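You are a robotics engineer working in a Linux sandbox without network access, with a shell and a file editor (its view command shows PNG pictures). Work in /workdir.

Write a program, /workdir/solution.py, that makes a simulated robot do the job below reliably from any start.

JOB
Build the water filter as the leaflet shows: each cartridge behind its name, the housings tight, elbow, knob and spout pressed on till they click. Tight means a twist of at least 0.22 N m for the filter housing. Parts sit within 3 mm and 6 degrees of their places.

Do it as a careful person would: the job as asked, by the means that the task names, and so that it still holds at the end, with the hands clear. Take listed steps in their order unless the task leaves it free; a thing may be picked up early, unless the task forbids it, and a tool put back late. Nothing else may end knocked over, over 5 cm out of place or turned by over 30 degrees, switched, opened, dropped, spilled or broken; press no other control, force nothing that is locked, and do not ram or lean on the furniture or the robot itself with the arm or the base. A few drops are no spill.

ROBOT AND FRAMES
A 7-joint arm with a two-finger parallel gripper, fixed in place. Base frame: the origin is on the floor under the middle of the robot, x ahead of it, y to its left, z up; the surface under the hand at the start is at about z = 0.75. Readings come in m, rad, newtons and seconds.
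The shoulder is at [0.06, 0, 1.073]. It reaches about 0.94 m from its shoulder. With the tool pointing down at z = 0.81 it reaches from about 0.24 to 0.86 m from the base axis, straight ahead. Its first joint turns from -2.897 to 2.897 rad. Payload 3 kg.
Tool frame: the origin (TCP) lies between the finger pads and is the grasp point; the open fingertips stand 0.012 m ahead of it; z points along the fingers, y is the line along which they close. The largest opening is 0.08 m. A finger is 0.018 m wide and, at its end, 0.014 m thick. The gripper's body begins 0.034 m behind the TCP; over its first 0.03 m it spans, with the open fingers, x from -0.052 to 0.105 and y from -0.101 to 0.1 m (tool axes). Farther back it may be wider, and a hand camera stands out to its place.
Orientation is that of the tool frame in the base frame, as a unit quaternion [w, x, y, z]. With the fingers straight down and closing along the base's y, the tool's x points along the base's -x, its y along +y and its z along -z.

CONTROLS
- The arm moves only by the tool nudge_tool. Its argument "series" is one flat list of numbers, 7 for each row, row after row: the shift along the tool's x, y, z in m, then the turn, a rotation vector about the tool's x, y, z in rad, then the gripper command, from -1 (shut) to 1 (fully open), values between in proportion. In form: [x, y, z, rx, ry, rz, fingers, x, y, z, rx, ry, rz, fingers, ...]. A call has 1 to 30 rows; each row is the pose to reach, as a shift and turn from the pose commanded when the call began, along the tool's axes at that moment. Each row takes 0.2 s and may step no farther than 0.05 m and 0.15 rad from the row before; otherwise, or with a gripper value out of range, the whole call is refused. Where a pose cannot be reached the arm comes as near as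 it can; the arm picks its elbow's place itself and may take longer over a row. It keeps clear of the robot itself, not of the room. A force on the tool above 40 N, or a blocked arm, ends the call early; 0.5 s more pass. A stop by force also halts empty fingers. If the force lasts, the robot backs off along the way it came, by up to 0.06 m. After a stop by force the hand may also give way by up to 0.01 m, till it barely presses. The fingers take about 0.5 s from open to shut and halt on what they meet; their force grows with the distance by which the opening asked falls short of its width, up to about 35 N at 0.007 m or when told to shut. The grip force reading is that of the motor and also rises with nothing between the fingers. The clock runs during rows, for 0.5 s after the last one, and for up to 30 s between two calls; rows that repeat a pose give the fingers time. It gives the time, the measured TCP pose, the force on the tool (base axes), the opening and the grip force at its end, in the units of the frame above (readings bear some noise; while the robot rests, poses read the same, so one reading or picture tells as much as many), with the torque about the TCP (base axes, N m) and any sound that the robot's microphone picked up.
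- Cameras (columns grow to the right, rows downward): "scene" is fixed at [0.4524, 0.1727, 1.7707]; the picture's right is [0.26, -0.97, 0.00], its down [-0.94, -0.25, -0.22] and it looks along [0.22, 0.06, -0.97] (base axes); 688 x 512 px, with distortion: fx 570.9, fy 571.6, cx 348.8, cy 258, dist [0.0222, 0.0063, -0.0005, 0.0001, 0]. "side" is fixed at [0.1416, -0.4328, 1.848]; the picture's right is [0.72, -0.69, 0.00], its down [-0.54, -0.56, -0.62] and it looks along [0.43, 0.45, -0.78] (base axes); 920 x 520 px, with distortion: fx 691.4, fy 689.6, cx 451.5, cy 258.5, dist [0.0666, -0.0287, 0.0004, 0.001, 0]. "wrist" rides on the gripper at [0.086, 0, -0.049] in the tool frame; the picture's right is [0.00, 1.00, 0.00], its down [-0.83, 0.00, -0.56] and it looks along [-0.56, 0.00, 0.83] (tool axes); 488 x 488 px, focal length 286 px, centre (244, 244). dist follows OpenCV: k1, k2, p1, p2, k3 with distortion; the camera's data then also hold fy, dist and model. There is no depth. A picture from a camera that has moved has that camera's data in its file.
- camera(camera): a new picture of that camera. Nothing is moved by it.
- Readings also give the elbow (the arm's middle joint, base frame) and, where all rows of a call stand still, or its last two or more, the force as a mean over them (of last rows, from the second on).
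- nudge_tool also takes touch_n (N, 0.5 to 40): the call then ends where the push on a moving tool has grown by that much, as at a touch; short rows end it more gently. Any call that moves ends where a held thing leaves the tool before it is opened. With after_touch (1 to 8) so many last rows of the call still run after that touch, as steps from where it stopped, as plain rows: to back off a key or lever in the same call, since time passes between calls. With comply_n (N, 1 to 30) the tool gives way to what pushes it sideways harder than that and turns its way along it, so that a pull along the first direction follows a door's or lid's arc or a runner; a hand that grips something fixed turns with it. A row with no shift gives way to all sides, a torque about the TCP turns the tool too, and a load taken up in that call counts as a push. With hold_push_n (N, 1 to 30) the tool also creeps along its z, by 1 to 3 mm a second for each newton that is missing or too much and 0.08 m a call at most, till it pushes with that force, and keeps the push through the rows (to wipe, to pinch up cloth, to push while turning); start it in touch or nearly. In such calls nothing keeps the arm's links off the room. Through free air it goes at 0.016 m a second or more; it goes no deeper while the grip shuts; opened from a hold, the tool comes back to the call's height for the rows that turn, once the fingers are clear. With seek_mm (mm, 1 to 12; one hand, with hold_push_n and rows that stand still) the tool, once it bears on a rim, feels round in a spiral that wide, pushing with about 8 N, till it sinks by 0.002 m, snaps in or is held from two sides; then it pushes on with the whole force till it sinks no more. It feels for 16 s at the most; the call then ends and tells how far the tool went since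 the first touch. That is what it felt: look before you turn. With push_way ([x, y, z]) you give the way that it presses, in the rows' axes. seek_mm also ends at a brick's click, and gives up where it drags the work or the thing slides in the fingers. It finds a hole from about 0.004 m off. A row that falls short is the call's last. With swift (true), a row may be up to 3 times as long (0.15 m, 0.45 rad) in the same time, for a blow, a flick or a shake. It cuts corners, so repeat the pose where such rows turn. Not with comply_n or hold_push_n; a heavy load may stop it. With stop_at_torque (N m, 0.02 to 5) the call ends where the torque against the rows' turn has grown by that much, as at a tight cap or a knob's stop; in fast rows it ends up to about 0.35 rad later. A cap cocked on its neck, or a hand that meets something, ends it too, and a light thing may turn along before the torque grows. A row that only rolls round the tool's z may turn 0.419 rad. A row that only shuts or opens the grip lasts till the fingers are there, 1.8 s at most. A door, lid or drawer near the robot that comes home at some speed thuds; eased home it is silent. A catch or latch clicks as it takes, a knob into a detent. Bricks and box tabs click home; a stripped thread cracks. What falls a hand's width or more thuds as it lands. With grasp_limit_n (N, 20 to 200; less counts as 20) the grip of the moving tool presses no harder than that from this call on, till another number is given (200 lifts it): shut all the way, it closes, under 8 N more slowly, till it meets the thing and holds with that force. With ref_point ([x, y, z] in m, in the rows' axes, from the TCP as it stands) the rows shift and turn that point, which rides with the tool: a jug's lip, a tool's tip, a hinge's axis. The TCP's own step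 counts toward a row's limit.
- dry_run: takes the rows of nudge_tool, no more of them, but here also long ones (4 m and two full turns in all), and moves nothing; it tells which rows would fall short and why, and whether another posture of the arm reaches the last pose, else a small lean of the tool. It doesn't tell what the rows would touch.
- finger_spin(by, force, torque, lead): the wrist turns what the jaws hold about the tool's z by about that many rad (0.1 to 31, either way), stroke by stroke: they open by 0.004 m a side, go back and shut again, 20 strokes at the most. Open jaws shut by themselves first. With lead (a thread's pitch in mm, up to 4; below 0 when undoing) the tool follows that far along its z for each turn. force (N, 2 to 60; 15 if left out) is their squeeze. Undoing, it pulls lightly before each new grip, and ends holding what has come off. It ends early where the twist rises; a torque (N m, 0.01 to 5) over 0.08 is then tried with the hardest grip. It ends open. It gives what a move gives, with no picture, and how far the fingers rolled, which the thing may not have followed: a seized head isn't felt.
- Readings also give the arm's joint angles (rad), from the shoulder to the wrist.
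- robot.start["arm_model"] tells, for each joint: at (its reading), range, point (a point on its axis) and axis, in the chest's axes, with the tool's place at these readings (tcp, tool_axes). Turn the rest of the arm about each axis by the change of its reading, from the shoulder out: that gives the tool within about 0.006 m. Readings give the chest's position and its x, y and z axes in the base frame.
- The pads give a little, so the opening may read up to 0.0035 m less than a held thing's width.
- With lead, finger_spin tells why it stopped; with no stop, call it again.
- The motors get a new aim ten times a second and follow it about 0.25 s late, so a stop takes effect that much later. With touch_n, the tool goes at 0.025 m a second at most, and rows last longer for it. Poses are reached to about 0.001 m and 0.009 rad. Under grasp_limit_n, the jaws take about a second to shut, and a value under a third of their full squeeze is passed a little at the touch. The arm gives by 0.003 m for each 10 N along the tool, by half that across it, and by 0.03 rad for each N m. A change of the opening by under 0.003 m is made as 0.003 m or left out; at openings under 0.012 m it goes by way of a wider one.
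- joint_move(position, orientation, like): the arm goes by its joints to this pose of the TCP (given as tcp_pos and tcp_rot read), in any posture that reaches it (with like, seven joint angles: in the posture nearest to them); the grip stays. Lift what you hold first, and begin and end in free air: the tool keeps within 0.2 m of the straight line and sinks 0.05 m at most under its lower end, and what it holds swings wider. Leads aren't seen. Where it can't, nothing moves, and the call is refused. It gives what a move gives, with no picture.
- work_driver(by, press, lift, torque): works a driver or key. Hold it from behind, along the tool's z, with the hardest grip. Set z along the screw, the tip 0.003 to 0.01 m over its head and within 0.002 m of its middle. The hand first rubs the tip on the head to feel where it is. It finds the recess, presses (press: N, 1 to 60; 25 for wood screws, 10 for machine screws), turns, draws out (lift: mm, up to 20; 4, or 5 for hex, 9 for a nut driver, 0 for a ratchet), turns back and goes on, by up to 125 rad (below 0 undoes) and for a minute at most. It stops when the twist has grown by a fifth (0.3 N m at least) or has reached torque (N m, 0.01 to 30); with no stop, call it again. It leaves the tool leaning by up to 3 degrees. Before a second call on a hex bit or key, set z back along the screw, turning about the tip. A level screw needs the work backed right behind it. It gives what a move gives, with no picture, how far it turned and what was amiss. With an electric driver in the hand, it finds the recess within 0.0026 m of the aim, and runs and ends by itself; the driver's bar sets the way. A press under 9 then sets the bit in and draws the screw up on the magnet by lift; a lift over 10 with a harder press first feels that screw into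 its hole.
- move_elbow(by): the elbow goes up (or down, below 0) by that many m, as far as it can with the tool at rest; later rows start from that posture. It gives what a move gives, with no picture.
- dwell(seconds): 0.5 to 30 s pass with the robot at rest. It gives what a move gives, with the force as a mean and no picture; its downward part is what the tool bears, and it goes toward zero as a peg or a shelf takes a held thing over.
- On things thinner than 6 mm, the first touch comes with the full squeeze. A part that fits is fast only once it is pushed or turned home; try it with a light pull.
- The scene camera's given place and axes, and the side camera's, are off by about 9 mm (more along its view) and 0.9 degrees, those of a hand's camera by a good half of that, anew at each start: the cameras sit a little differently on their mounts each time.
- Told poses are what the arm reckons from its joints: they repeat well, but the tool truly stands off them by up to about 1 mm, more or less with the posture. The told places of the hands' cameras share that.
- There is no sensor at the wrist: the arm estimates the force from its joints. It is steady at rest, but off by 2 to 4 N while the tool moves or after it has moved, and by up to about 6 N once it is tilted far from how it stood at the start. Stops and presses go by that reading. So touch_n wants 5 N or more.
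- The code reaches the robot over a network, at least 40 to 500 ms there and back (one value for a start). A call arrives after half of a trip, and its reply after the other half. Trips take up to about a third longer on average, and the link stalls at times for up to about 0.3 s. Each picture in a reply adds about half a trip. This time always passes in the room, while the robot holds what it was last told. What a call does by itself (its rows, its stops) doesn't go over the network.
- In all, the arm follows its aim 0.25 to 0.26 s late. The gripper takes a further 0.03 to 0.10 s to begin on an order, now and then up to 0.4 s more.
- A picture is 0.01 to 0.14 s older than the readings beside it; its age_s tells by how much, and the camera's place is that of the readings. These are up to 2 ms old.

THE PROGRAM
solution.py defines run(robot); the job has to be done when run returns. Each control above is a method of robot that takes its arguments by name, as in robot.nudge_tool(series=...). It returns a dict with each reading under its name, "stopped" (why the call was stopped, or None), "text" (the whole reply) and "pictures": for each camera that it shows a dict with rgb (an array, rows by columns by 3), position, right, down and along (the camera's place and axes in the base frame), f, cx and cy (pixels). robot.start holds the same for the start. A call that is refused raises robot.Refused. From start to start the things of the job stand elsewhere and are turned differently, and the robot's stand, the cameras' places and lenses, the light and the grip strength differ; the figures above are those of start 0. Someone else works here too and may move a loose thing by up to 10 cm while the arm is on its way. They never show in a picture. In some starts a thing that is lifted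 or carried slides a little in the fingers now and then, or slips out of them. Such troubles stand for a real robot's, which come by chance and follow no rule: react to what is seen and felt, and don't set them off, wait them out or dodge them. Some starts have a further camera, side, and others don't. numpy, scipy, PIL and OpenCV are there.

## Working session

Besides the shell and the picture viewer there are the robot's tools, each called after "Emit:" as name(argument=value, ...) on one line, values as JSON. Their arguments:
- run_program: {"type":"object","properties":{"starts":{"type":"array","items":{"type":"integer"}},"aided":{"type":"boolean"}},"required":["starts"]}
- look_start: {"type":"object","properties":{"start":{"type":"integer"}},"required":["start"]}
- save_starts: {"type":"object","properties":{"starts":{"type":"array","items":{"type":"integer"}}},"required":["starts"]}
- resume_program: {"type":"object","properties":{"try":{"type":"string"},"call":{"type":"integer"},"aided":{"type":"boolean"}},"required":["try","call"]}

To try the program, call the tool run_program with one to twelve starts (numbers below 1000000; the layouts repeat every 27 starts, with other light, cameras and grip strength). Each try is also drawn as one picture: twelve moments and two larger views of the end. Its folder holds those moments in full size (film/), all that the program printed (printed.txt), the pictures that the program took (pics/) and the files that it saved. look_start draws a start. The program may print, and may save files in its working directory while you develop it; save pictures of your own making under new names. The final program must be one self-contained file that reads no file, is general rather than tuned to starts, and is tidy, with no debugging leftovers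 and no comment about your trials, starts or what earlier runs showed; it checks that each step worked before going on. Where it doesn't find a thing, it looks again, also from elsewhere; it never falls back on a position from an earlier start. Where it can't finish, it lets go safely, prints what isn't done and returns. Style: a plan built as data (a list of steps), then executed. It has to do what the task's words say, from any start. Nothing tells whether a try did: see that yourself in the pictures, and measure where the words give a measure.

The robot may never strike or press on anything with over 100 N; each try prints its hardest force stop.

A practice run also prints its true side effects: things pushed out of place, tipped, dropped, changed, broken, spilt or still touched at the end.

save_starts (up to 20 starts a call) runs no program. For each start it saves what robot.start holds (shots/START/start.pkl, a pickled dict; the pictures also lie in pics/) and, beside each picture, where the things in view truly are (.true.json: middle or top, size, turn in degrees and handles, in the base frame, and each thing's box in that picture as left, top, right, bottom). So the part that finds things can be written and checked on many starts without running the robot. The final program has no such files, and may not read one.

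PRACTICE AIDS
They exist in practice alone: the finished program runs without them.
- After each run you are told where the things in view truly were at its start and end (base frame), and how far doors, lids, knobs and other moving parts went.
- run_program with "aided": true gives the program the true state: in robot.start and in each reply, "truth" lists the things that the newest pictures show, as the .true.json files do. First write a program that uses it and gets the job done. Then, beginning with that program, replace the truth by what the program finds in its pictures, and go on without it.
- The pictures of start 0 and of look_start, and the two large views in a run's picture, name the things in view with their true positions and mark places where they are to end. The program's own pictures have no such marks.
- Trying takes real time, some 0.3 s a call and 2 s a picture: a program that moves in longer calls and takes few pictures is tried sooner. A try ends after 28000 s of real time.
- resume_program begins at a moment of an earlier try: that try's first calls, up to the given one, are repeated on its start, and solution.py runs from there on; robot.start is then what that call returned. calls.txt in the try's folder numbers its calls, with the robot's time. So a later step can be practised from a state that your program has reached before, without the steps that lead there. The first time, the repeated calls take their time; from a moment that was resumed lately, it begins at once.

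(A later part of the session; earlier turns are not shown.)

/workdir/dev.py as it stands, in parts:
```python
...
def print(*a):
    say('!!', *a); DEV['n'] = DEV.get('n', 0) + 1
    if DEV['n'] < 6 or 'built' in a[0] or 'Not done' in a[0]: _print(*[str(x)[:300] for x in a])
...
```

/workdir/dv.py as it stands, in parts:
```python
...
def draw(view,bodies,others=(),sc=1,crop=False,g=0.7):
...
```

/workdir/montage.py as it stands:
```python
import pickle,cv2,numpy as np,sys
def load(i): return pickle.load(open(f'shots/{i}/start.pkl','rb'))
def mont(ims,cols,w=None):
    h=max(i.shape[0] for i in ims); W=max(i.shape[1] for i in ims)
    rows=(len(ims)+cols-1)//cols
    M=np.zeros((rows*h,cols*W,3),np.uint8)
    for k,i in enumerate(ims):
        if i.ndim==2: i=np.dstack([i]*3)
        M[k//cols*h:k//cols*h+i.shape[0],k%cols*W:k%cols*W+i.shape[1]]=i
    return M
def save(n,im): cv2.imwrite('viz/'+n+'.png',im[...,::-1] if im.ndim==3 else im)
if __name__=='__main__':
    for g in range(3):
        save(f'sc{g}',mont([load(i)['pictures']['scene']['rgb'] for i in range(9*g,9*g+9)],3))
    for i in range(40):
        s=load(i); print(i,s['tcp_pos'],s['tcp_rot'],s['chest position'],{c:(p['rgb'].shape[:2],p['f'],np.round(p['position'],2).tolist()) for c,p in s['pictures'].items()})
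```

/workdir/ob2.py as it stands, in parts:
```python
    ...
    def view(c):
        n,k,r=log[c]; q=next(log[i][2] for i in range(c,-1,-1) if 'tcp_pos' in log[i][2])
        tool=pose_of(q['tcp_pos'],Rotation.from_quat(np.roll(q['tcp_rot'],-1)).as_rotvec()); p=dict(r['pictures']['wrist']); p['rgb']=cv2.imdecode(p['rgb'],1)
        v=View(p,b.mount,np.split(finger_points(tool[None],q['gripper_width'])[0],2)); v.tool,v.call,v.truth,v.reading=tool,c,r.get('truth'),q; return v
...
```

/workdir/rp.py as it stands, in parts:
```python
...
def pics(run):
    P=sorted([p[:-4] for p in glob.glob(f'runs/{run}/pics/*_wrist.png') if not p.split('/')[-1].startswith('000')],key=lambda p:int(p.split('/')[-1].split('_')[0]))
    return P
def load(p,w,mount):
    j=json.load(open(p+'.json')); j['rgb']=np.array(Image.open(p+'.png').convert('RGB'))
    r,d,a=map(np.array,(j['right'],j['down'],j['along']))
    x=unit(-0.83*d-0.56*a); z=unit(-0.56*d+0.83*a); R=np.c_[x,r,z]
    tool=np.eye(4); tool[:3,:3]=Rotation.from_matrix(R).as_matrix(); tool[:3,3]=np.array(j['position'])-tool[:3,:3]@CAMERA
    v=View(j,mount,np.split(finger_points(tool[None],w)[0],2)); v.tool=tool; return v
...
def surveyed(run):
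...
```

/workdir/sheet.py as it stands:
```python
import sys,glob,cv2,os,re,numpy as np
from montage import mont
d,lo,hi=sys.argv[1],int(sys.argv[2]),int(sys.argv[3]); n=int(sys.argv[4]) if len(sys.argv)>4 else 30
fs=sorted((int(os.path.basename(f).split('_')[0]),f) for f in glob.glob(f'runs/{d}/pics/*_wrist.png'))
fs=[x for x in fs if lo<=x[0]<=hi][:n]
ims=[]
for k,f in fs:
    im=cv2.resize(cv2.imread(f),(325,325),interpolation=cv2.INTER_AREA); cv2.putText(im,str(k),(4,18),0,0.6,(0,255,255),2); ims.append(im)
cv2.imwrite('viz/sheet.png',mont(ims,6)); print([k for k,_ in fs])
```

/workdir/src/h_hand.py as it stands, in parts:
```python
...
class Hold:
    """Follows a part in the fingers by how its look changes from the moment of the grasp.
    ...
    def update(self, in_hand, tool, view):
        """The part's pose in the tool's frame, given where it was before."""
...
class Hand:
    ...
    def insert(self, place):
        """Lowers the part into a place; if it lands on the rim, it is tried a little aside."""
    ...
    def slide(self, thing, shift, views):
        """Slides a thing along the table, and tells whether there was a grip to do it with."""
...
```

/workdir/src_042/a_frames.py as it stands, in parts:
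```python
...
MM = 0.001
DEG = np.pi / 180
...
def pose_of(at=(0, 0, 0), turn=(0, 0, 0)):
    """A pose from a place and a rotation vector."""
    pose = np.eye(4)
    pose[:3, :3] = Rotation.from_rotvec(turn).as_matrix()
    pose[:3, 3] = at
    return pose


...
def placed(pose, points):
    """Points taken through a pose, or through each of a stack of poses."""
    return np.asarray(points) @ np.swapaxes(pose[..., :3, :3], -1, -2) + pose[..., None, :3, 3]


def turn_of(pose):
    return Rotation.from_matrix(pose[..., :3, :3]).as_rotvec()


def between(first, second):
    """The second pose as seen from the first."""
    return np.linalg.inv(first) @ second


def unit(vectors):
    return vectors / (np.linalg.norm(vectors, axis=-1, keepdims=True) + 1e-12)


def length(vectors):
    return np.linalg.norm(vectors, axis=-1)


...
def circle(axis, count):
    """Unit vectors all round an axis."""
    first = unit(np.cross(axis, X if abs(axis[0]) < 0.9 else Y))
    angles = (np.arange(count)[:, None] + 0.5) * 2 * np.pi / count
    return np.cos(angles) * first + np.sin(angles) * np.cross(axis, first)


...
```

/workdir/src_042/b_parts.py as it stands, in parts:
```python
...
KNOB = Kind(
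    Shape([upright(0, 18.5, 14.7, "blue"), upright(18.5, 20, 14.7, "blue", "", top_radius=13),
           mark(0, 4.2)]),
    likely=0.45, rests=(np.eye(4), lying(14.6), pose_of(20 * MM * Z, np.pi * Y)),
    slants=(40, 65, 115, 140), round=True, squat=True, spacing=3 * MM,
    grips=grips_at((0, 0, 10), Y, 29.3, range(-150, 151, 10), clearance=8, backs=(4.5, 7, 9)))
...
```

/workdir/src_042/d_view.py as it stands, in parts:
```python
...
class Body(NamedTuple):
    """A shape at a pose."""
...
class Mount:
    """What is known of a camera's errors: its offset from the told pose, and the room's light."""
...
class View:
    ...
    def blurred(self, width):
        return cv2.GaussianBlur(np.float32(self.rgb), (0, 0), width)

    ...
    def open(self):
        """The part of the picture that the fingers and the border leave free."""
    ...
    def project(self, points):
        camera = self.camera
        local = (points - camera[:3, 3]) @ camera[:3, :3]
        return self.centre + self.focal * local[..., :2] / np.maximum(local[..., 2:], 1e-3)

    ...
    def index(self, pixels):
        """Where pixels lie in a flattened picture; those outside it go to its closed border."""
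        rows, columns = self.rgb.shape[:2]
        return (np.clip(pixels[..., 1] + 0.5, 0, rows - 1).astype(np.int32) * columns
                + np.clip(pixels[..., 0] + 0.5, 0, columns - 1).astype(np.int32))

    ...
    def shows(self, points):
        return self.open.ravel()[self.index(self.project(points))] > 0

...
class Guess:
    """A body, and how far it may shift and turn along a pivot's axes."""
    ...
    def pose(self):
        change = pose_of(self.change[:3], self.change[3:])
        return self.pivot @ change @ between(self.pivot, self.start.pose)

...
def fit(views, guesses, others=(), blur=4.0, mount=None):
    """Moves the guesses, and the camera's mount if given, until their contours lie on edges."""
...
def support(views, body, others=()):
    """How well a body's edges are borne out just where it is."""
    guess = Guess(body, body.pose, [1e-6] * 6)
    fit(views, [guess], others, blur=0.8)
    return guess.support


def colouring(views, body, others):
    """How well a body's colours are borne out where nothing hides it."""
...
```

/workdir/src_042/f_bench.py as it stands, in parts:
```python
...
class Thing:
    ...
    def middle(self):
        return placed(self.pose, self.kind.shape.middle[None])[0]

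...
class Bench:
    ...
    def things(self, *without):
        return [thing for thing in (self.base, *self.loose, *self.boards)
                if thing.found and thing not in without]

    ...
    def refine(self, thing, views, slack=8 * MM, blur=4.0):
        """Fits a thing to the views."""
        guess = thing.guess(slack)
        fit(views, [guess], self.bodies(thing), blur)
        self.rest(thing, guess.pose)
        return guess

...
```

```bash
cd /workdir && cat dv.py | head -40; export OMP_NUM_THREADS=1; cat > t69.py <<'E'
from rp import *
import sys,time
t=time.time(); b=surveyed(sys.argv[1]); print(time.time()-t, [(x.name,np.round(x.middle,3)) for x in b.things()])
E
(python t69.py 044_start149 > o1.txt 2>&1 &) ; python sheet.py 044_start145 60 330 30; sleep 20; cat o1.txt
```

```text
import pickle,glob,time,sys,os
exec(''.join(open(f'/workdir/src/{f}').read() for f in sorted(os.listdir('/workdir/src')) if f.endswith('.py')))
from montage import mont,save
from cam import bright
np.set_printoptions(precision=3,suppress=True,linewidth=170)
def surveys(): return {int(f.split('start')[1].split('/')[0]):f for f in sorted(glob.glob('/workdir/runs/01[01]*/survey.pkl'))}
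def load_survey(i):
    d=pickle.load(open(surveys()[i],'rb')); mount=Mount(); views=[]; T={}
    for l in d['log']:
        p=l['pic']; p['rgb']=cv2.imdecode(p['rgb'],1)
        for t in l['truth'] or []: T[t['name'],tuple(np.round(t['centre'],2))]=t
        if l['cam']=='wrist':
            F=finger_points(l['tool'][None],l['width'])[0]; views.append(View(p,mount,np.split(F,2)))
    d['start']['pictures']['scene']['rgb']=cv2.imdecode(d['start']['pictures']['scene']['rgb'],1)
    return d,mount,views,list(T.values())
def draw(view,bodies,others=(),sc=1,crop=False,g=0.7):
    P=[contour(b,view.eye)[0] for b in bodies]
    im=bright(view.rgb,g); lo=np.zeros(2,int)
    if P:
        P=np.vstack(P); P=P[view.shows(P)&~hidden(P,view.eye,[*bodies,*others])]; uv=view.project(P)
    else: uv=np.zeros((0,2))
    if crop and len(uv):
        lo=np.maximum(uv.min(0)-14,0).astype(int); hi=np.minimum(uv.max(0)+14,488).astype(int); sc=crop/(hi-lo).max(); im=im[lo[1]:hi[1],lo[0]:hi[0]]
    im=cv2.resize(im,None,fx=sc,fy=sc,interpolation=cv2.INTER_CUBIC)
    for u in (uv-lo+0.5)*sc-0.5: cv2.circle(im,(int(u[0]*8),int(u[1]*8)),7,(255,255,0),-1,cv2.LINE_AA,3)
    return im
def tpose(t,z=None): return pose_of((*t['centre'][:2],t['foot_top_z'][0] if z is None else z),t['yaw']*DEG*Z)
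def load_log(pat):
    log=pickle.load(open(sorted(glob.glob(f'/workdir/runs/{pat}/log.pkl'))[-1],'rb'))
    for n,k,r in log:
        for p in r['pictures'].values(): p['rgb']=cv2.imdecode(p['rgb'],1)
    return log
def log_views(log,mount):
    """views with tool, width, truth, call number"""
    out=[]
    for c,(n,k,r) in enumerate(log):
        if 'tcp_pos' in r: tool=pose_of(r['tcp_pos'],Rotation.from_quat(np.roll(r['tcp_rot'],-1)).as_rotvec()); w=r['gripper_width']
        if n=='camera' and 'wrist' in r['pictures']:
            v=View(r['pictures']['wrist'],mount,np.split(finger_points(tool[None],w)[0],2)); v.tool,v.width,v.truth,v.call=tool,w,r.get('truth'),c; out.append(v)
    return out
[63, 66, 68, 72, 74, 78, 81, 85, 88, 92, 98, 108, 111, 117, 119, 123, 127, 147, 149, 152, 158, 168, 172, 183, 189, 194, 196, 199, 202, 219]
```

View /workdir/viz/sheet.png

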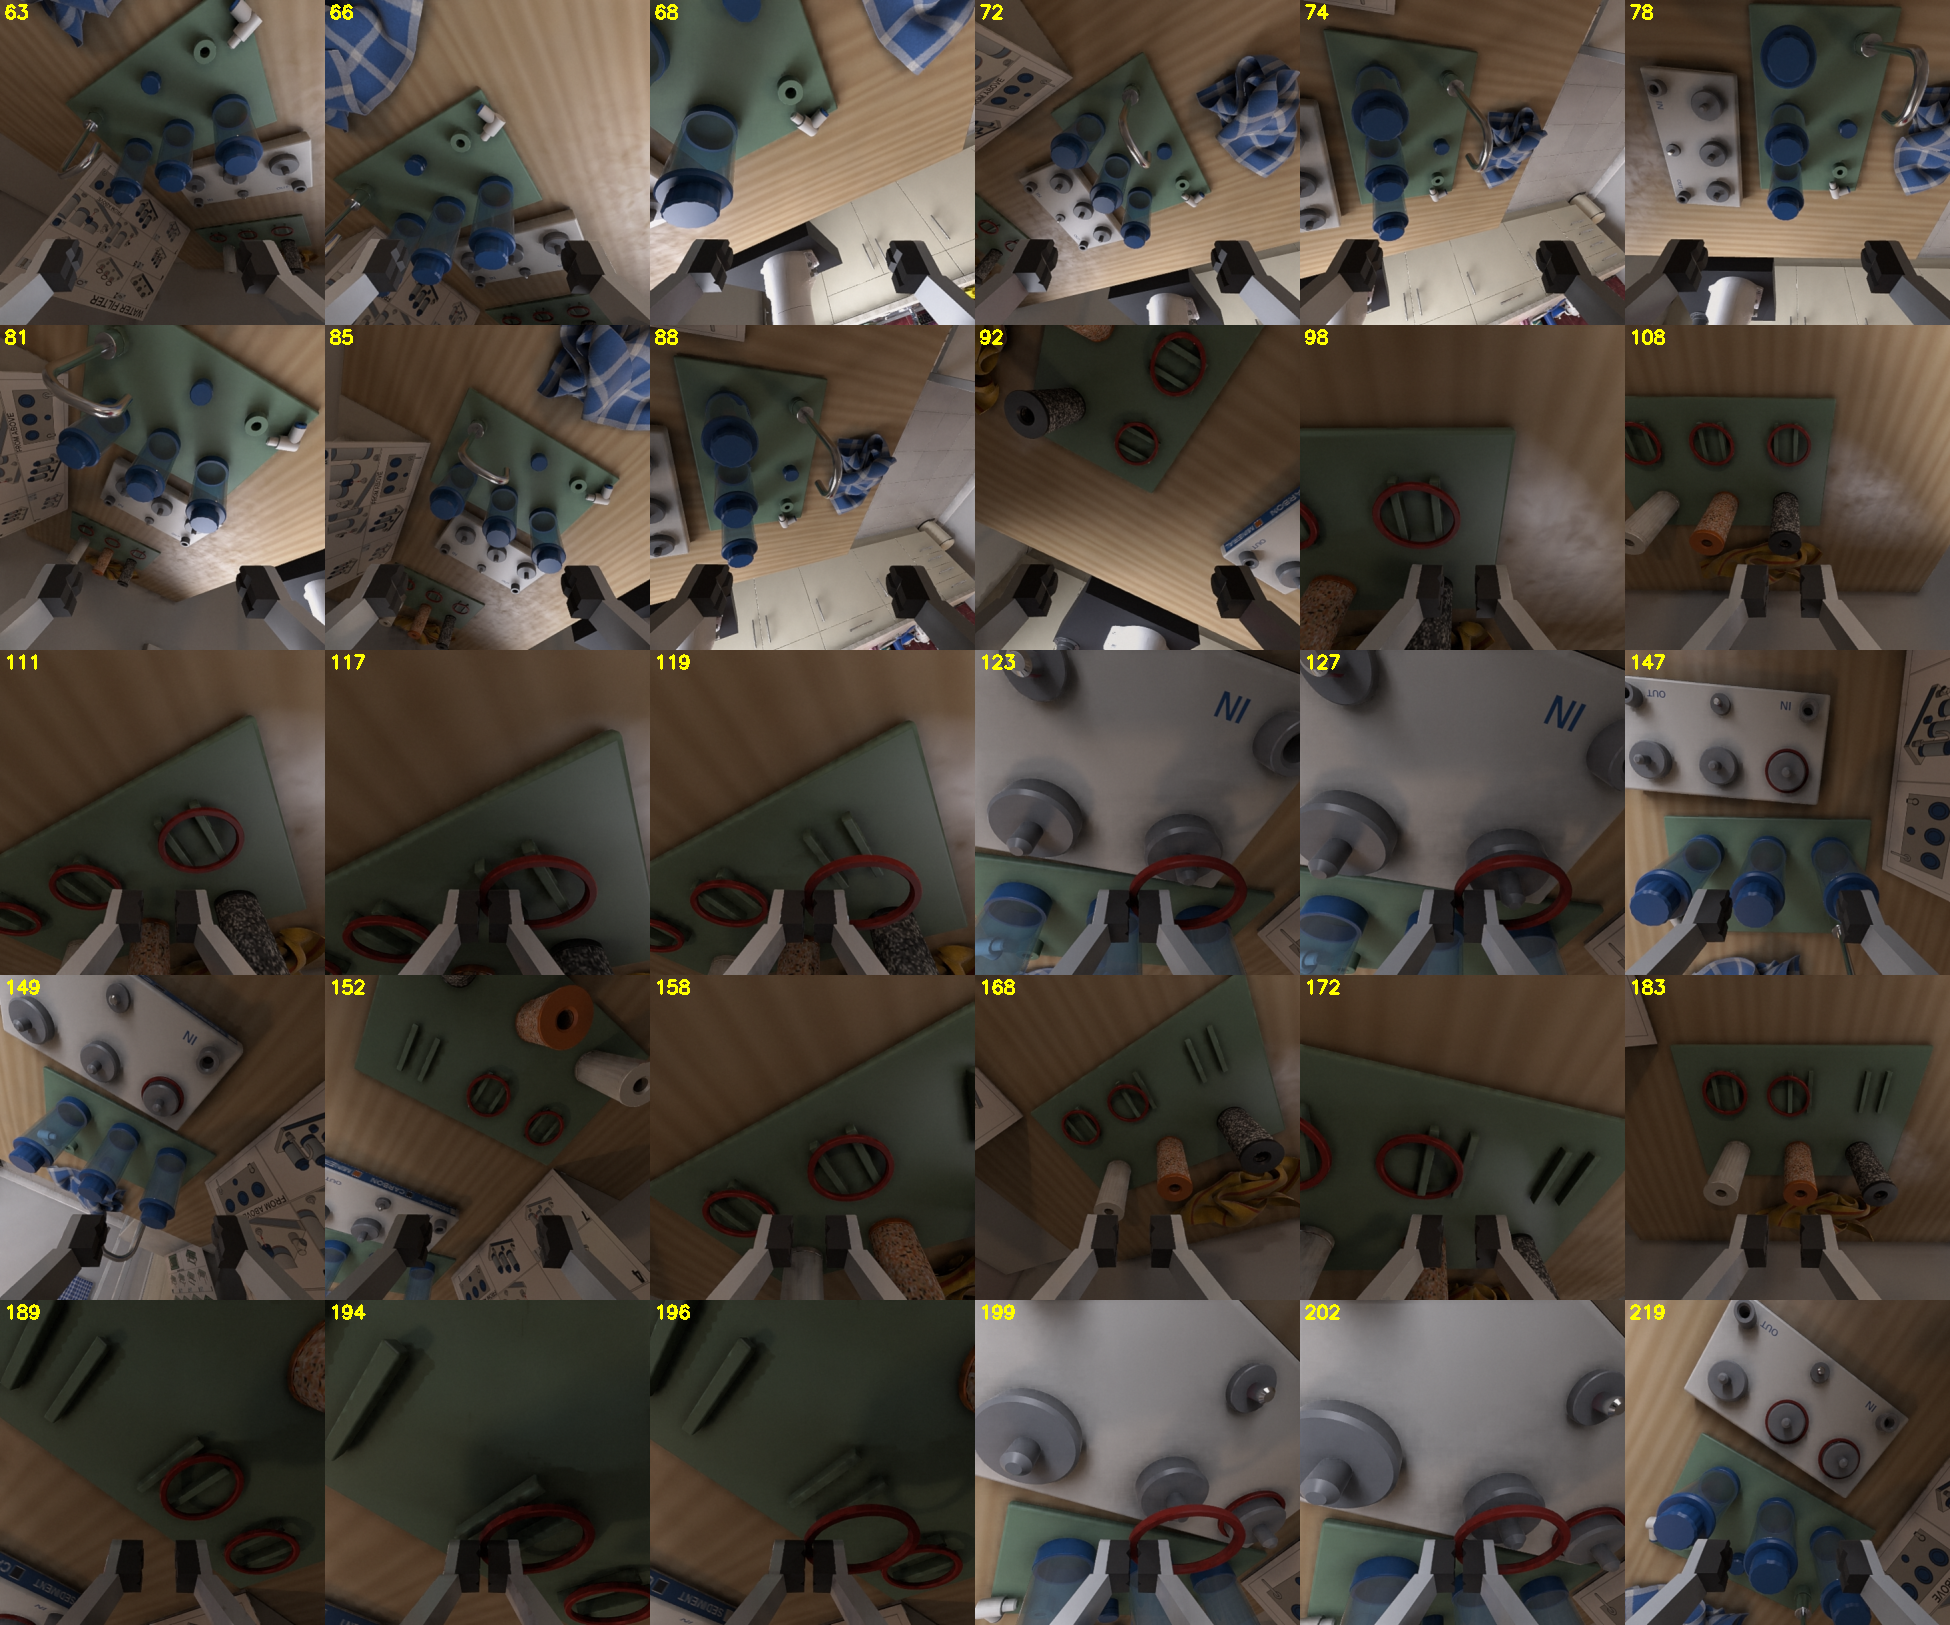

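```bash
cd /workdir && export OMP_NUM_THREADS=1; python t69.py 044_start145; cat o1.txt; sed -n 200,248p src/b_parts.py; cat src/g_route.py
```

```text
52.89593768119812 [('base', array([ 0.611, -0.017,  0.776])), ('seal ring', array([0.576, 0.271, 0.77 ])), ('seal ring', array([0.673, 0.271, 0.77 ])), ('seal ring', array([0.771, 0.271, 0.77 ])), ('sediment cartridge', array([0.772, 0.371, 0.804])), ('carbon cartridge', array([0.576, 0.372, 0.804])), ('mineral cartridge', array([0.674, 0.371, 0.804])), ('housing', array([ 0.568, -0.177,  0.826])), ('housing', array([ 0.666, -0.178,  0.825])), ('housing', array([ 0.764, -0.18 ,  0.825])), ('elbow', array([ 0.521, -0.288,  0.772])), ('knob', array([ 0.652, -0.284,  0.771])), ('spout', array([ 0.749, -0.286,  0.846])), ('board', array([0.673, 0.319, 0.754])), ('board', array([ 0.665, -0.226,  0.757]))]
53.82128047943115 [('base', array([ 0.611, -0.296,  0.773])), ('seal ring', array([ 0.68 , -0.098,  0.767])), ('seal ring', array([ 0.755, -0.161,  0.767])), ('seal ring', array([ 0.831, -0.224,  0.768])), ('sediment cartridge', array([ 0.89 , -0.126,  0.803])), ('carbon cartridge', array([ 0.744, -0.021,  0.802])), ('mineral cartridge', array([ 0.819, -0.084,  0.803])), ('housing', array([ 0.525, -0.523,  0.822])), ('housing', array([ 0.433, -0.469,  0.822])), ('housing', array([ 0.356, -0.408,  0.822])), ('elbow', array([ 0.281, -0.47 ,  0.765])), ('knob', array([ 0.358, -0.545,  0.767])), ('spout', array([ 0.447, -0.629,  0.762])), ('board', array([ 0.786, -0.123,  0.753])), ('board', array([ 0.403, -0.506,  0.753]))]

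PINS = Shape([upright(BOSS_TOP, 58, 6, at=at) for at in BOSSES])

BOARD = Kind(Shape(rounded_edge(160, 105, 8, 1), slab=(160, 105, 8, "green")), likely=0.3,
             spacing=12 * MM)
HOLDER = Shape([upright(0, 16, 14.4, "green"), mark(16, 6.5)])
HOLDERS = [(-100, 58, 8), (115, 58, 8)]

RING = Kind(
    Shape([upright(0.4, 3.6, r, edges="ab", opaque=False, bulky=False) for r in (29, 24.8)]
          + pipe([(*26.9 * heading(angle)[:2], 2) for angle in spread(0, 2 * np.pi, 0.4)],
                 2.05, "red", "")),
    grips=[Grip(pose_of((0, 27 * MM, tips * MM)) @ turned(X, -roll * DEG) @ turned(Z, side)
                @ DOWNWARD @ pose_of(-12 * MM * Z), 4.4 * MM, 16 * MM, cost + 0.1 * roll)
           for tips, cost in ((-0.3, 0.0), (0.8, 1.0)) for roll in (0, 4, 8, 12)
           for side in (0, np.pi)]
    + [grip._replace(tool=pose_of((0, 27 * MM, 2 * MM), -roll * DEG * X) @ grip.tool)
       for roll in (25, 40) for grip in both_ways((0, 0, 0), Y, 4.4, (-25, 0, 25), 4.0, 7, (8,))],
    likely=0.36, rests=(np.eye(4), pose_of(8 * MM * Z)), slants=(30, 45, 60, 75), round=True,
    squat=True, spacing=2 * MM, play=(3 * MM, 3 * DEG), rise=0.7 * MM,
    faults=tuple(pose_of(6.7 * MM * Z, 14 * DEG * axis) for axis in circle(Z, 10)))
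SEAL_PRESS, = grips_at((0, 0, 15.5), Y, 50, (0,), clearance=12)


def cartridge(colour, body_colour, likely):
    return Kind(
        Shape([upright(0, 5, 20.8, colour), upright(5, 85, 19.8, body_colour, "s"),
               upright(85, 90, 20.8, colour), mark(90, 6.5), mark(0, 6.5)]),
        likely, rests=(np.eye(4), lying(20.8)), slants=(30, 45, 60, 75), round=True,
        grips=grips_at((0, 0, 72), Y, 40, LEANS, clearance=12, backs=(0, 4))
        + [grip for height in (20, 45, 70) for clearance, back in ((10, 0), (4, 6))
           for grip in grips_at((0, 0, height), Y, 40, SIDE_LEANS, 1.0, clearance, (back,))])


SEDIMENT = cartridge("white", "white", 0.47)
CARBON = cartridge("black", "black", 0.35)
MINERAL = cartridge("orange", "grit", 0.47)

CAP_GRIP, = grips_at((0, 0, 127), Y, 40, (0,))
HOUSING = Kind(
    Shape([upright(0, 14.5, 29.2, "blue"), upright(14.5, 104, 28, "", "s"),
           upright(104, 110, 28.4, "blue"), upright(110, 126, 20, "blue", "as"),
           upright(126, 128, 20, "blue", "b", top_radius=18)]),
    likely=0.42, rests=(np.eye(4), lying(29)), slants=(30, 50, 70, 110, 130), round=True,
    grips=grips_at((0, 0, 125.5), Y, 40, range(-20, 21, 10), backs=(0, 2.5))
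    + grips_at((0, 0, 105), Y, 57, LEANS, cost=2.5)
    + [grip for height in (35, 65, 90) for clearance, back in ((10, 0), (4, 6))
       for grip in grips_at((0, 0, height), Y, 56.5, SIDE_LEANS, 2.5, clearance, (back,))])



# ---------------------------------------------------------------------------------------------
# Choosing grips, and stops on the way where one grip cannot do
# ---------------------------------------------------------------------------------------------

BACK_OUT = pose_of(-0.04 * Z)
REGRIP_COST = 8.0
REPEAT_COST = 5.0
DEAD_END_COST = 200.0


class Place(NamedTuple):
    """A pose on a carrier (None: the table), and the depth by which a part goes into it."""
    carrier: Thing
    local: np.ndarray
    depth: float = 0.0

    @property
    def pose(self):
        return self.local if self.carrier is None else self.carrier.pose @ self.local


class Stop(NamedTuple):
    """A place to leave a part at, the pose that it then settles in, and the cost of the risk."""
    place: Place
    pose: np.ndarray
    risk: float = 0.0


class Room:
    """Rates tool poses by the room about the hand and the arm, and by their ease of reach.

    The fingers close about level, unless they may do so `aslant`."""

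    def __init__(self, bench, *without, pins=False, aslant=False):
        self.bench, self.linkage = bench, bench.arm.linkage
        self.most_roll = 0.72 if aslant else 0.24
        self.firm = bench.relief(*without, heaps=False, pins=pins)
        self.heaped = bench.relief(*without)

    def costs(self, tools, openings):
        """Infinite where the tool cannot stand, or cannot back out along the fingers."""
        costs = np.full(len(tools), np.inf)
        tilts = np.arccos(np.clip(-tools[:, 2, 2], -1, 1))
        stretch = np.maximum(self.linkage.stretch(tools), self.linkage.stretch(tools @ BACK_OUT))
        worth = np.flatnonzero((tilts < 68 * DEG) & (abs(tools[:, 2, 1]) < self.most_roll)
                               & (stretch < Linkage.REACH))
        for batch in np.array_split(worth, 1 + len(worth) // 300):
            if len(batch):
                costs[batch] = self.crowding(tools[batch], openings[batch])
        for tried in self.bench.tried:
            for alike, weight in ((tried, 1.0), (tried @ turned(Z, np.pi), 0.5)):
                change = (tools - alike)[:, :3] / [0.4, 0.4, 0.4, 0.02]
                costs += weight * REPEAT_COST * np.exp(-(change ** 2).sum((1, 2)))
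        return (costs + 1.5 * tilts ** 2 + 10 * tools[:, 2, 1] ** 2
                + 100 * np.maximum(stretch - Linkage.EASY_REACH, 0))

    def crowding(self, tools, openings):
        costs, gap = np.full(len(tools), np.inf), self.firm.gap
        fingers, hand = finger_points(tools, openings), placed(tools, HAND)
        scraping = np.maximum(0.5 * MM - gap(fingers), 0)
        free = np.flatnonzero(scraping < 2 * MM)
        free = free[gap(hand[free]) > 3 * MM]
        if len(free):
            _, margins, forearms = self.linkage.solve(tools[free])
            back = BACK_OUT[2, 3] * tools[free, None, :3, 2]
            fingers, body = fingers[free], np.concatenate([hand[free], forearms], 1)
            near = np.minimum(gap(fingers + 5 * MM * Z), gap(fingers + back / 2))
            wide = np.min([gap(body), gap(body + back), gap(fingers + back) + 2 * MM], 0)
            indoors = self.bench.indoors(body[:, ::7] + back, 0.02)
            sound = (margins > 0.08) & (wide > 3 * MM) & indoors
            brushing = np.maximum(6 * MM - self.heaped.gap(body), 0)
            costs[free[sound]] = (8 * np.exp(-np.maximum(near, -MM) / (2.5 * MM))
                                  + 12 * np.exp(-np.maximum(wide, 0) / (4 * MM))
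                                  + 150 * brushing + 10 * np.maximum(0.35 - margins, 0))[sound]
        return costs + 8 * scraping / MM

    def rate(self, kind, poses):
        """For a part at each pose: the cost of each grip, and its best spin about its own axis."""
        spins = SPINS if kind.round else SPINS[:1]
        holds, _, openings, _ = (np.array(column)[:, None] for column in zip(*kind.grips))
        tools = np.array(poses)[:, None, None] @ spins @ holds
        openings = np.broadcast_to(openings, tools.shape[:3])
        costs = self.costs(tools.reshape(-1, 4, 4), openings.ravel()).reshape(openings.shape)
        return costs.min(2), spins[costs.argmin(2)]


class Route:
    """The cheapest way of a part to its place, with up to three stops to change the grip.

    With `via_stop` it does not go there directly. No stop lies near a thing to `spare`."""

    def __init__(self, bench, thing, goal, via_stop=False, spare=None):
        self.bench, self.thing, self.kind, self.goal = bench, thing, thing.kind, goal
        self.via_stop, self.spare = via_stop, spare
        if bench.held is thing:
            self.kind = replace(self.kind, grips=[bench.grip, *self.kind.grips])
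        self.room = Room(bench, thing, aslant=thing.astray)
        self.own = np.array([grip.cost for grip in self.kind.grips])
        (direct,), (self.goal_spins,) = Room(bench, thing).rate(self.kind, [goal.pose])
        self.direct = direct + self.own

    def stops(self):
        """The stops that have room for the part."""
        stops = self.stops_in_holders() + self.stops_on_table()
        if self.spare:
            stops = [stop for stop in stops if length(stop.pose[:3, 3] - self.spare.middle) > 0.1]
        return [stop for stop in stops if self.room.firm.gap(
            placed(stop.place.pose, self.kind.shape.outline) + (stop.place.depth + 2 * MM) * Z) > 0]

    def stops_in_holders(self):
        places = [Place(self.bench.tray, pose, 14 * MM) for holder in self.bench.holders
                  for pose in holder @ pose_of(2 * MM * Z) @ SPINS if self.kind.stemmed]
        return [Stop(place, place.pose) for place in places]

    def stops_on_table(self):
        """A part is left in one of its rests; one that has gone astray also just as it lies."""
        kind, spot, stops = self.kind, self.free_spot(), []
        rests = [(rest, 0) for rest in kind.rests[kind.stemmed:3]]
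        if self.thing.astray and self.thing.pose[2, 2] < 0.95:
            rests.append((self.thing.pose, 6))
        for rest, risk in rests if spot is not None else ():
            for yaw in SPINS[:1] if kind.spins_freely(rest) else SPINS[::2]:
                for tilt in (0, -30 * DEG, 30 * DEG) if kind.squat and not risk else (0,):
                    poses = [yaw @ rest @ turned(Y, angle) for angle in (tilt, 0)]
                    left, settled = (shifted(pose, spot - self.footing(pose)) for pose in poses)
                    stops.append(Stop(Place(None, left), settled, risk + 3 * bool(tilt)))
        return stops

    def footing(self, pose):
        """The point under the part's middle, level with its lowest point."""
        points = placed(pose, self.kind.shape.skin)
        return np.r_[points[:, :2].mean(0), points[:, 2].min()]

    def free_spot(self):
        """A bare place on the table, within easy reach and far from everything."""
        bench, cells = self.bench, self.bench.clear
        if not len(cells):
            return None
        others = np.vstack([some(bench.heaps, 500) if len(bench.heaps) else bench.heaps,
                            *(thing.outline for thing in bench.things(self.thing))])
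        room = KDTree(others[:, :2]).query(cells[:, :2])[0]
        awkwardness = 0.5 * abs(bench.arm.linkage.radius(cells) - 0.45)
        return cells[np.argmax(np.minimum(room, 0.13) - awkwardness)]

    @cached_property
    def detour(self):
        """For each grip: the cost by way of the best stop, and that stop."""
        stops = self.stops()
        if not stops:
            return np.full(len(self.own), np.inf), [None] * len(self.own)
        places, poses, risks = zip(*stops)
        leaving, spins = self.room.rate(self.kind, [place.pose for place in places])
        taking = leaving.copy()
        tilted = [k for k, place in enumerate(places) if not np.allclose(place.pose, poses[k])]
        if tilted:
            taking[tilted] = self.room.rate(self.kind, [poses[k] for k in tilted])[0]
        leaving += np.array(risks)[:, None]
        onward = self.direct
        for _ in range(3):
            rest_of_way = np.minimum((taking + onward).min(1, keepdims=True), DEAD_END_COST)
            costs = leaving + rest_of_way + REGRIP_COST + self.own
            onward = np.minimum(self.direct, costs.min(0))
        return costs.min(0), [places[k]._replace(local=places[k].local @ spins[k, grip])
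                              for grip, k in enumerate(costs.argmin(0))]

    def first_grip(self):
        """The grip to take the part with, if there is one."""
        room = Room(self.bench, self.thing, pins=True, aslant=True)
        (costs,), (spins,) = room.rate(self.kind, [self.thing.pose])
        totals = costs + (np.inf if self.via_stop else self.direct)
        if totals.min() > costs.min() + REGRIP_COST + 2 and np.isfinite(costs).any():
            totals = np.minimum(totals, costs + self.detour[0])
        if totals.min() > DEAD_END_COST:
            return None
        best = int(np.argmin(totals))
        grip = self.kind.grips[best]
        return grip._replace(tool=spins[best] @ grip.tool)

    def destination(self):
        """Where to go with the part as it is held: to the goal or to a stop."""
        direct = np.inf if self.via_stop else self.direct[0]
        if direct > REGRIP_COST + 2 and self.detour[0][0] < direct:
            return self.detour[1][0]
        if not np.isfinite(direct):
            raise Mishap("there is no room to put it down")
        return self.goal._replace(local=self.goal.local @ self.goal_spins[0])
```

```bash
cd /workdir && export OMP_NUM_THREADS=1; cat > t70.py <<'E'
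from rp import *
run='044_start149'; b=surveyed(run)
V=lambda n,w: load(f'runs/{run}/pics/{n}_wrist',w,b.mount)
k=next(t for t in b.loose if t.kind is KNOB)
b.loose=[k]
b.refine(k,[V(552,.039)],4*MM); b.refine(k,[V(552,.039),V(556,.045)],2*MM); print(k.pose[:3,3])
v=V(561,.028); ih=between(v.tool,k.pose); print(ih[:3,3]*1000, turn_of(ih)/DEG)
h=Hold(KNOB,ih,v.tool,v); print('clarity',h.clarity,h.bias[:3,3]*1000,turn_of(h.bias)/DEG)
old=Hold.appearance
def app(s,pose,tool,view,leeway,turns,slide=None):
    g=old(s,pose,tool,view,leeway,turns,slide); print('   ',np.round(np.array(leeway)*1000,2),None if slide is None else np.round(slide[[0,2,4]]/[MM,MM,DEG]),'sup %.2f'%g.support,np.round(g.change/([MM]*3+[DEG]*3),1)); return g
Hold.appearance=app
ims=[draw(v,[Body(KNOB.shape,v.tool@ih)],crop=300)]
for n in (563,569,571,575):
    v=V(n,.028); print(n,'as is',support([v],Body(KNOB.shape,v.tool@ih@np.linalg.inv(h.bias)))); ih=h.update(ih,v.tool,v); print(ih[:3,3]*1000,np.degrees(np.arctan2(ih[0,2],-ih[2,2]))); ims.append(draw(v,[Body(KNOB.shape,v.tool@ih)],crop=300))
save('k',mont(ims,5))
E
python t70.py; sed -n 1,323p src/c_arm.py | grep -n -A22 "def feel"
```

```text
[ 0.358 -0.545  0.758]
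[-7.653  0.111 15.496] [147.672  38.995  68.593]
clarity 0.5559966286080642 [-0.308 -0.277 -0.941] [-0.014  0.182 -0.522]
563 as is 0.5560470594435314
    [0.03 0.03] None sup 0.58 [ 0.   0.1  0.  -0.  -0.1  0.2]
[-7.653  0.111 15.496] 49.881336123358956
569 as is 0.5995661144029514
    [0.03 0.03] None sup 0.63 [ 0.   0.1  0.   0.  -0.1  0.2]
[-7.653  0.111 15.496] 49.881336123358956
571 as is 0.582194025283472
    [0.03 0.03] None sup 0.60 [ 0.   0.1  0.   0.  -0.   0.3]
[-7.653  0.111 15.496] 49.881336123358956
575 as is 0.519654332916476
    [0.96 1.99] None sup 0.72 [-1.   0.   0.2 -0.3  0.   0. ]
[-8.488  0.167 16.095] 49.85660191115955
237:    def feel(self, goal, force=8.0, stride=0.004):
238-        """Moves gently toward the goal until something is met. Returns how much way is left."""
239-        left = np.inf
240-        for _ in range(3):
241-            stopped = self.move(goal, stride, touch_n=force)
242-            before, left = left, length((goal - self.pose)[:3, 3])
243-            if not stopped or before - left < 1 * MM:
244-                break
245-        return left
246-
247-    def push_down(self, force, seek=0.0):
248-        """Pushes down with a force, after feeling for a hole `seek` far round; then eases off."""
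249-        idle, down = self.force[2], self.pose[:3, :3].T @ -Z
250-        self.follow([self.pose] * 10, hold_push_n=force, push_way=down.tolist(),
251-                    **({"seek_mm": seek / MM} if seek else {}))
252-        for _ in range(3):
253-            if self.force[2] - idle > 9:
254-                self.follow([shifted(self.pose, (self.force[2] - idle - 6) * GIVE * Z)] * 3)
255-
256-    def settle(self, goal):
257-        if length((goal - self.pose)[:3, 3]) > 0.6 * MM:
258-            self.expect_free(self.move(goal))
259-
```

View /workdir/viz/k.png

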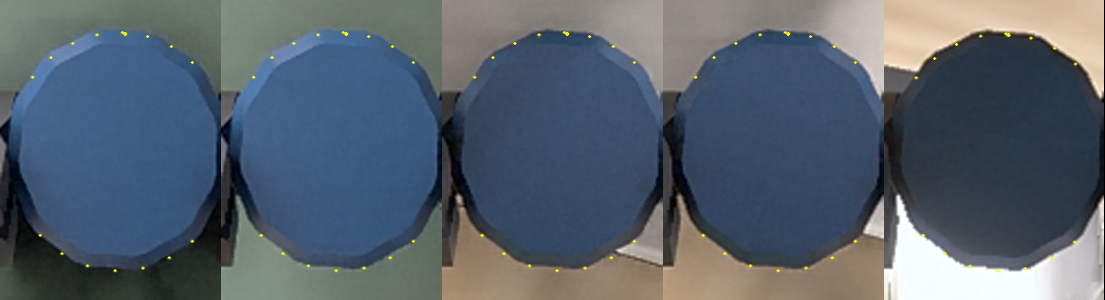

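```bash
cd /workdir && export OMP_NUM_THREADS=1; cat > t71.py <<'E'
from rp import *
import sys
from multiprocessing import Pool
def dark(view,body):
    shape,pose=body
    facing=unit(view.eye-placed(pose,shape.middle[None])[0])@pose[:3,2]
    end=2*shape.middle*Z*(facing>0)
    inner,outer=(placed(pose,end+r*MM*circle(Z,12)) for r in (2,9))
    if abs(facing)<0.3 or not view.shows(inner).all(): return None
    level=np.log(view.blurred(0.6).sum(2)+15).ravel()
    i,o=(level[view.index(view.project(p))] for p in (inner,outer[view.shows(outer)]))
    return facing,length(view.eye-pose[:3,3]),np.median(o)-np.percentile(i,25),np.percentile(o,15)-np.percentile(i,25),np.ptp(i)
K={144:(.663,-.208),145:(.655,-.282),146:(.642,-.328),147:(.663,-.286),148:(.688,-.24),149:(.357,-.545),150:(.673,-.246),151:(.635,-.246),152:(.645,-.331)}
def job(a):
    n,pose,lo,hi=a; out=[]; m=Mount()
    for p in pics(f'044_start{n}'):
        c=int(p.split('/')[-1].split('_')[0])
        if not lo<=c<=hi: continue
        j=json.load(open(p+'.json')); d=pose[:3,3]-np.array(j['position'])
        if length(d)>.36 or unit(d)@j['along']<.75: continue
        v=load(p,.08,m); g=Guess(Body(KNOB.shape,pose),pose_of(placed(pose,KNOB.shape.middle[None])[0]),[8*MM,8*MM,3*MM,.01,.01,1e-4]); fit([v],[g],blur=8)
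        if g.support>.42 and colouring([v],g.body,[])>.6:
            r=dark(v,g.body)
            if r: out.append((n,c,*np.round(r,2)))
    return out
J=[(n,pose_of((*p,.758)),0,560 if n==149 else 9999) for n,p in K.items()]
J.insert(0,(149,pose_of((.494,.005,.77),np.pi*Y),895,9999))
R=Pool(2).map(job,J,1)
print('bore up'); print(np.array(R[0]))
U=np.array([r for o in R[1:] for r in o]); print('upright',len(U)); print(U[np.argsort(-U[:,4])[:10]]); print(U[np.argsort(-U[:,5])[:5]]); print(np.percentile(U[:,4],[5,50,90,95]))
E
time python t71.py
```

```text
bore up
[[ 149.    906.     -0.84    0.34    0.75    0.71    0.19]
 [ 149.   1114.     -0.98    0.25    2.06    2.02    0.44]]
upright 166
[[145.   653.     0.62   0.31   0.11  -0.78   0.32]
 [152.   314.     0.82   0.26   0.07   0.05   0.1 ]
 [152.   311.     0.95   0.34   0.06   0.04   0.1 ]
 [152.   493.     0.95   0.27   0.05   0.01   0.17]
 [150.   511.     0.79   0.17   0.05   0.01   0.15]
 [150.   506.     0.76   0.21   0.05   0.02   0.11]
 [152.   355.     0.91   0.36   0.05   0.03   0.12]
 [152.   359.     0.82   0.26   0.05   0.01   0.13]
 [151.    61.     0.84   0.32   0.04   0.02   0.07]
 [146.   469.     0.87   0.15   0.04   0.02   0.07]]
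[[152.   314.     0.82   0.26   0.07   0.05   0.1 ]
 [152.   311.     0.95   0.34   0.06   0.04   0.1 ]
 [152.   355.     0.91   0.36   0.05   0.03   0.12]
 [146.   469.     0.87   0.15   0.04   0.02   0.07]
 [150.   506.     0.76   0.21   0.05   0.02   0.11]]
[-0.01  0.01  0.03  0.04]
real	0m23.102s
user	0m40.301s
sys	0m1.186s
```

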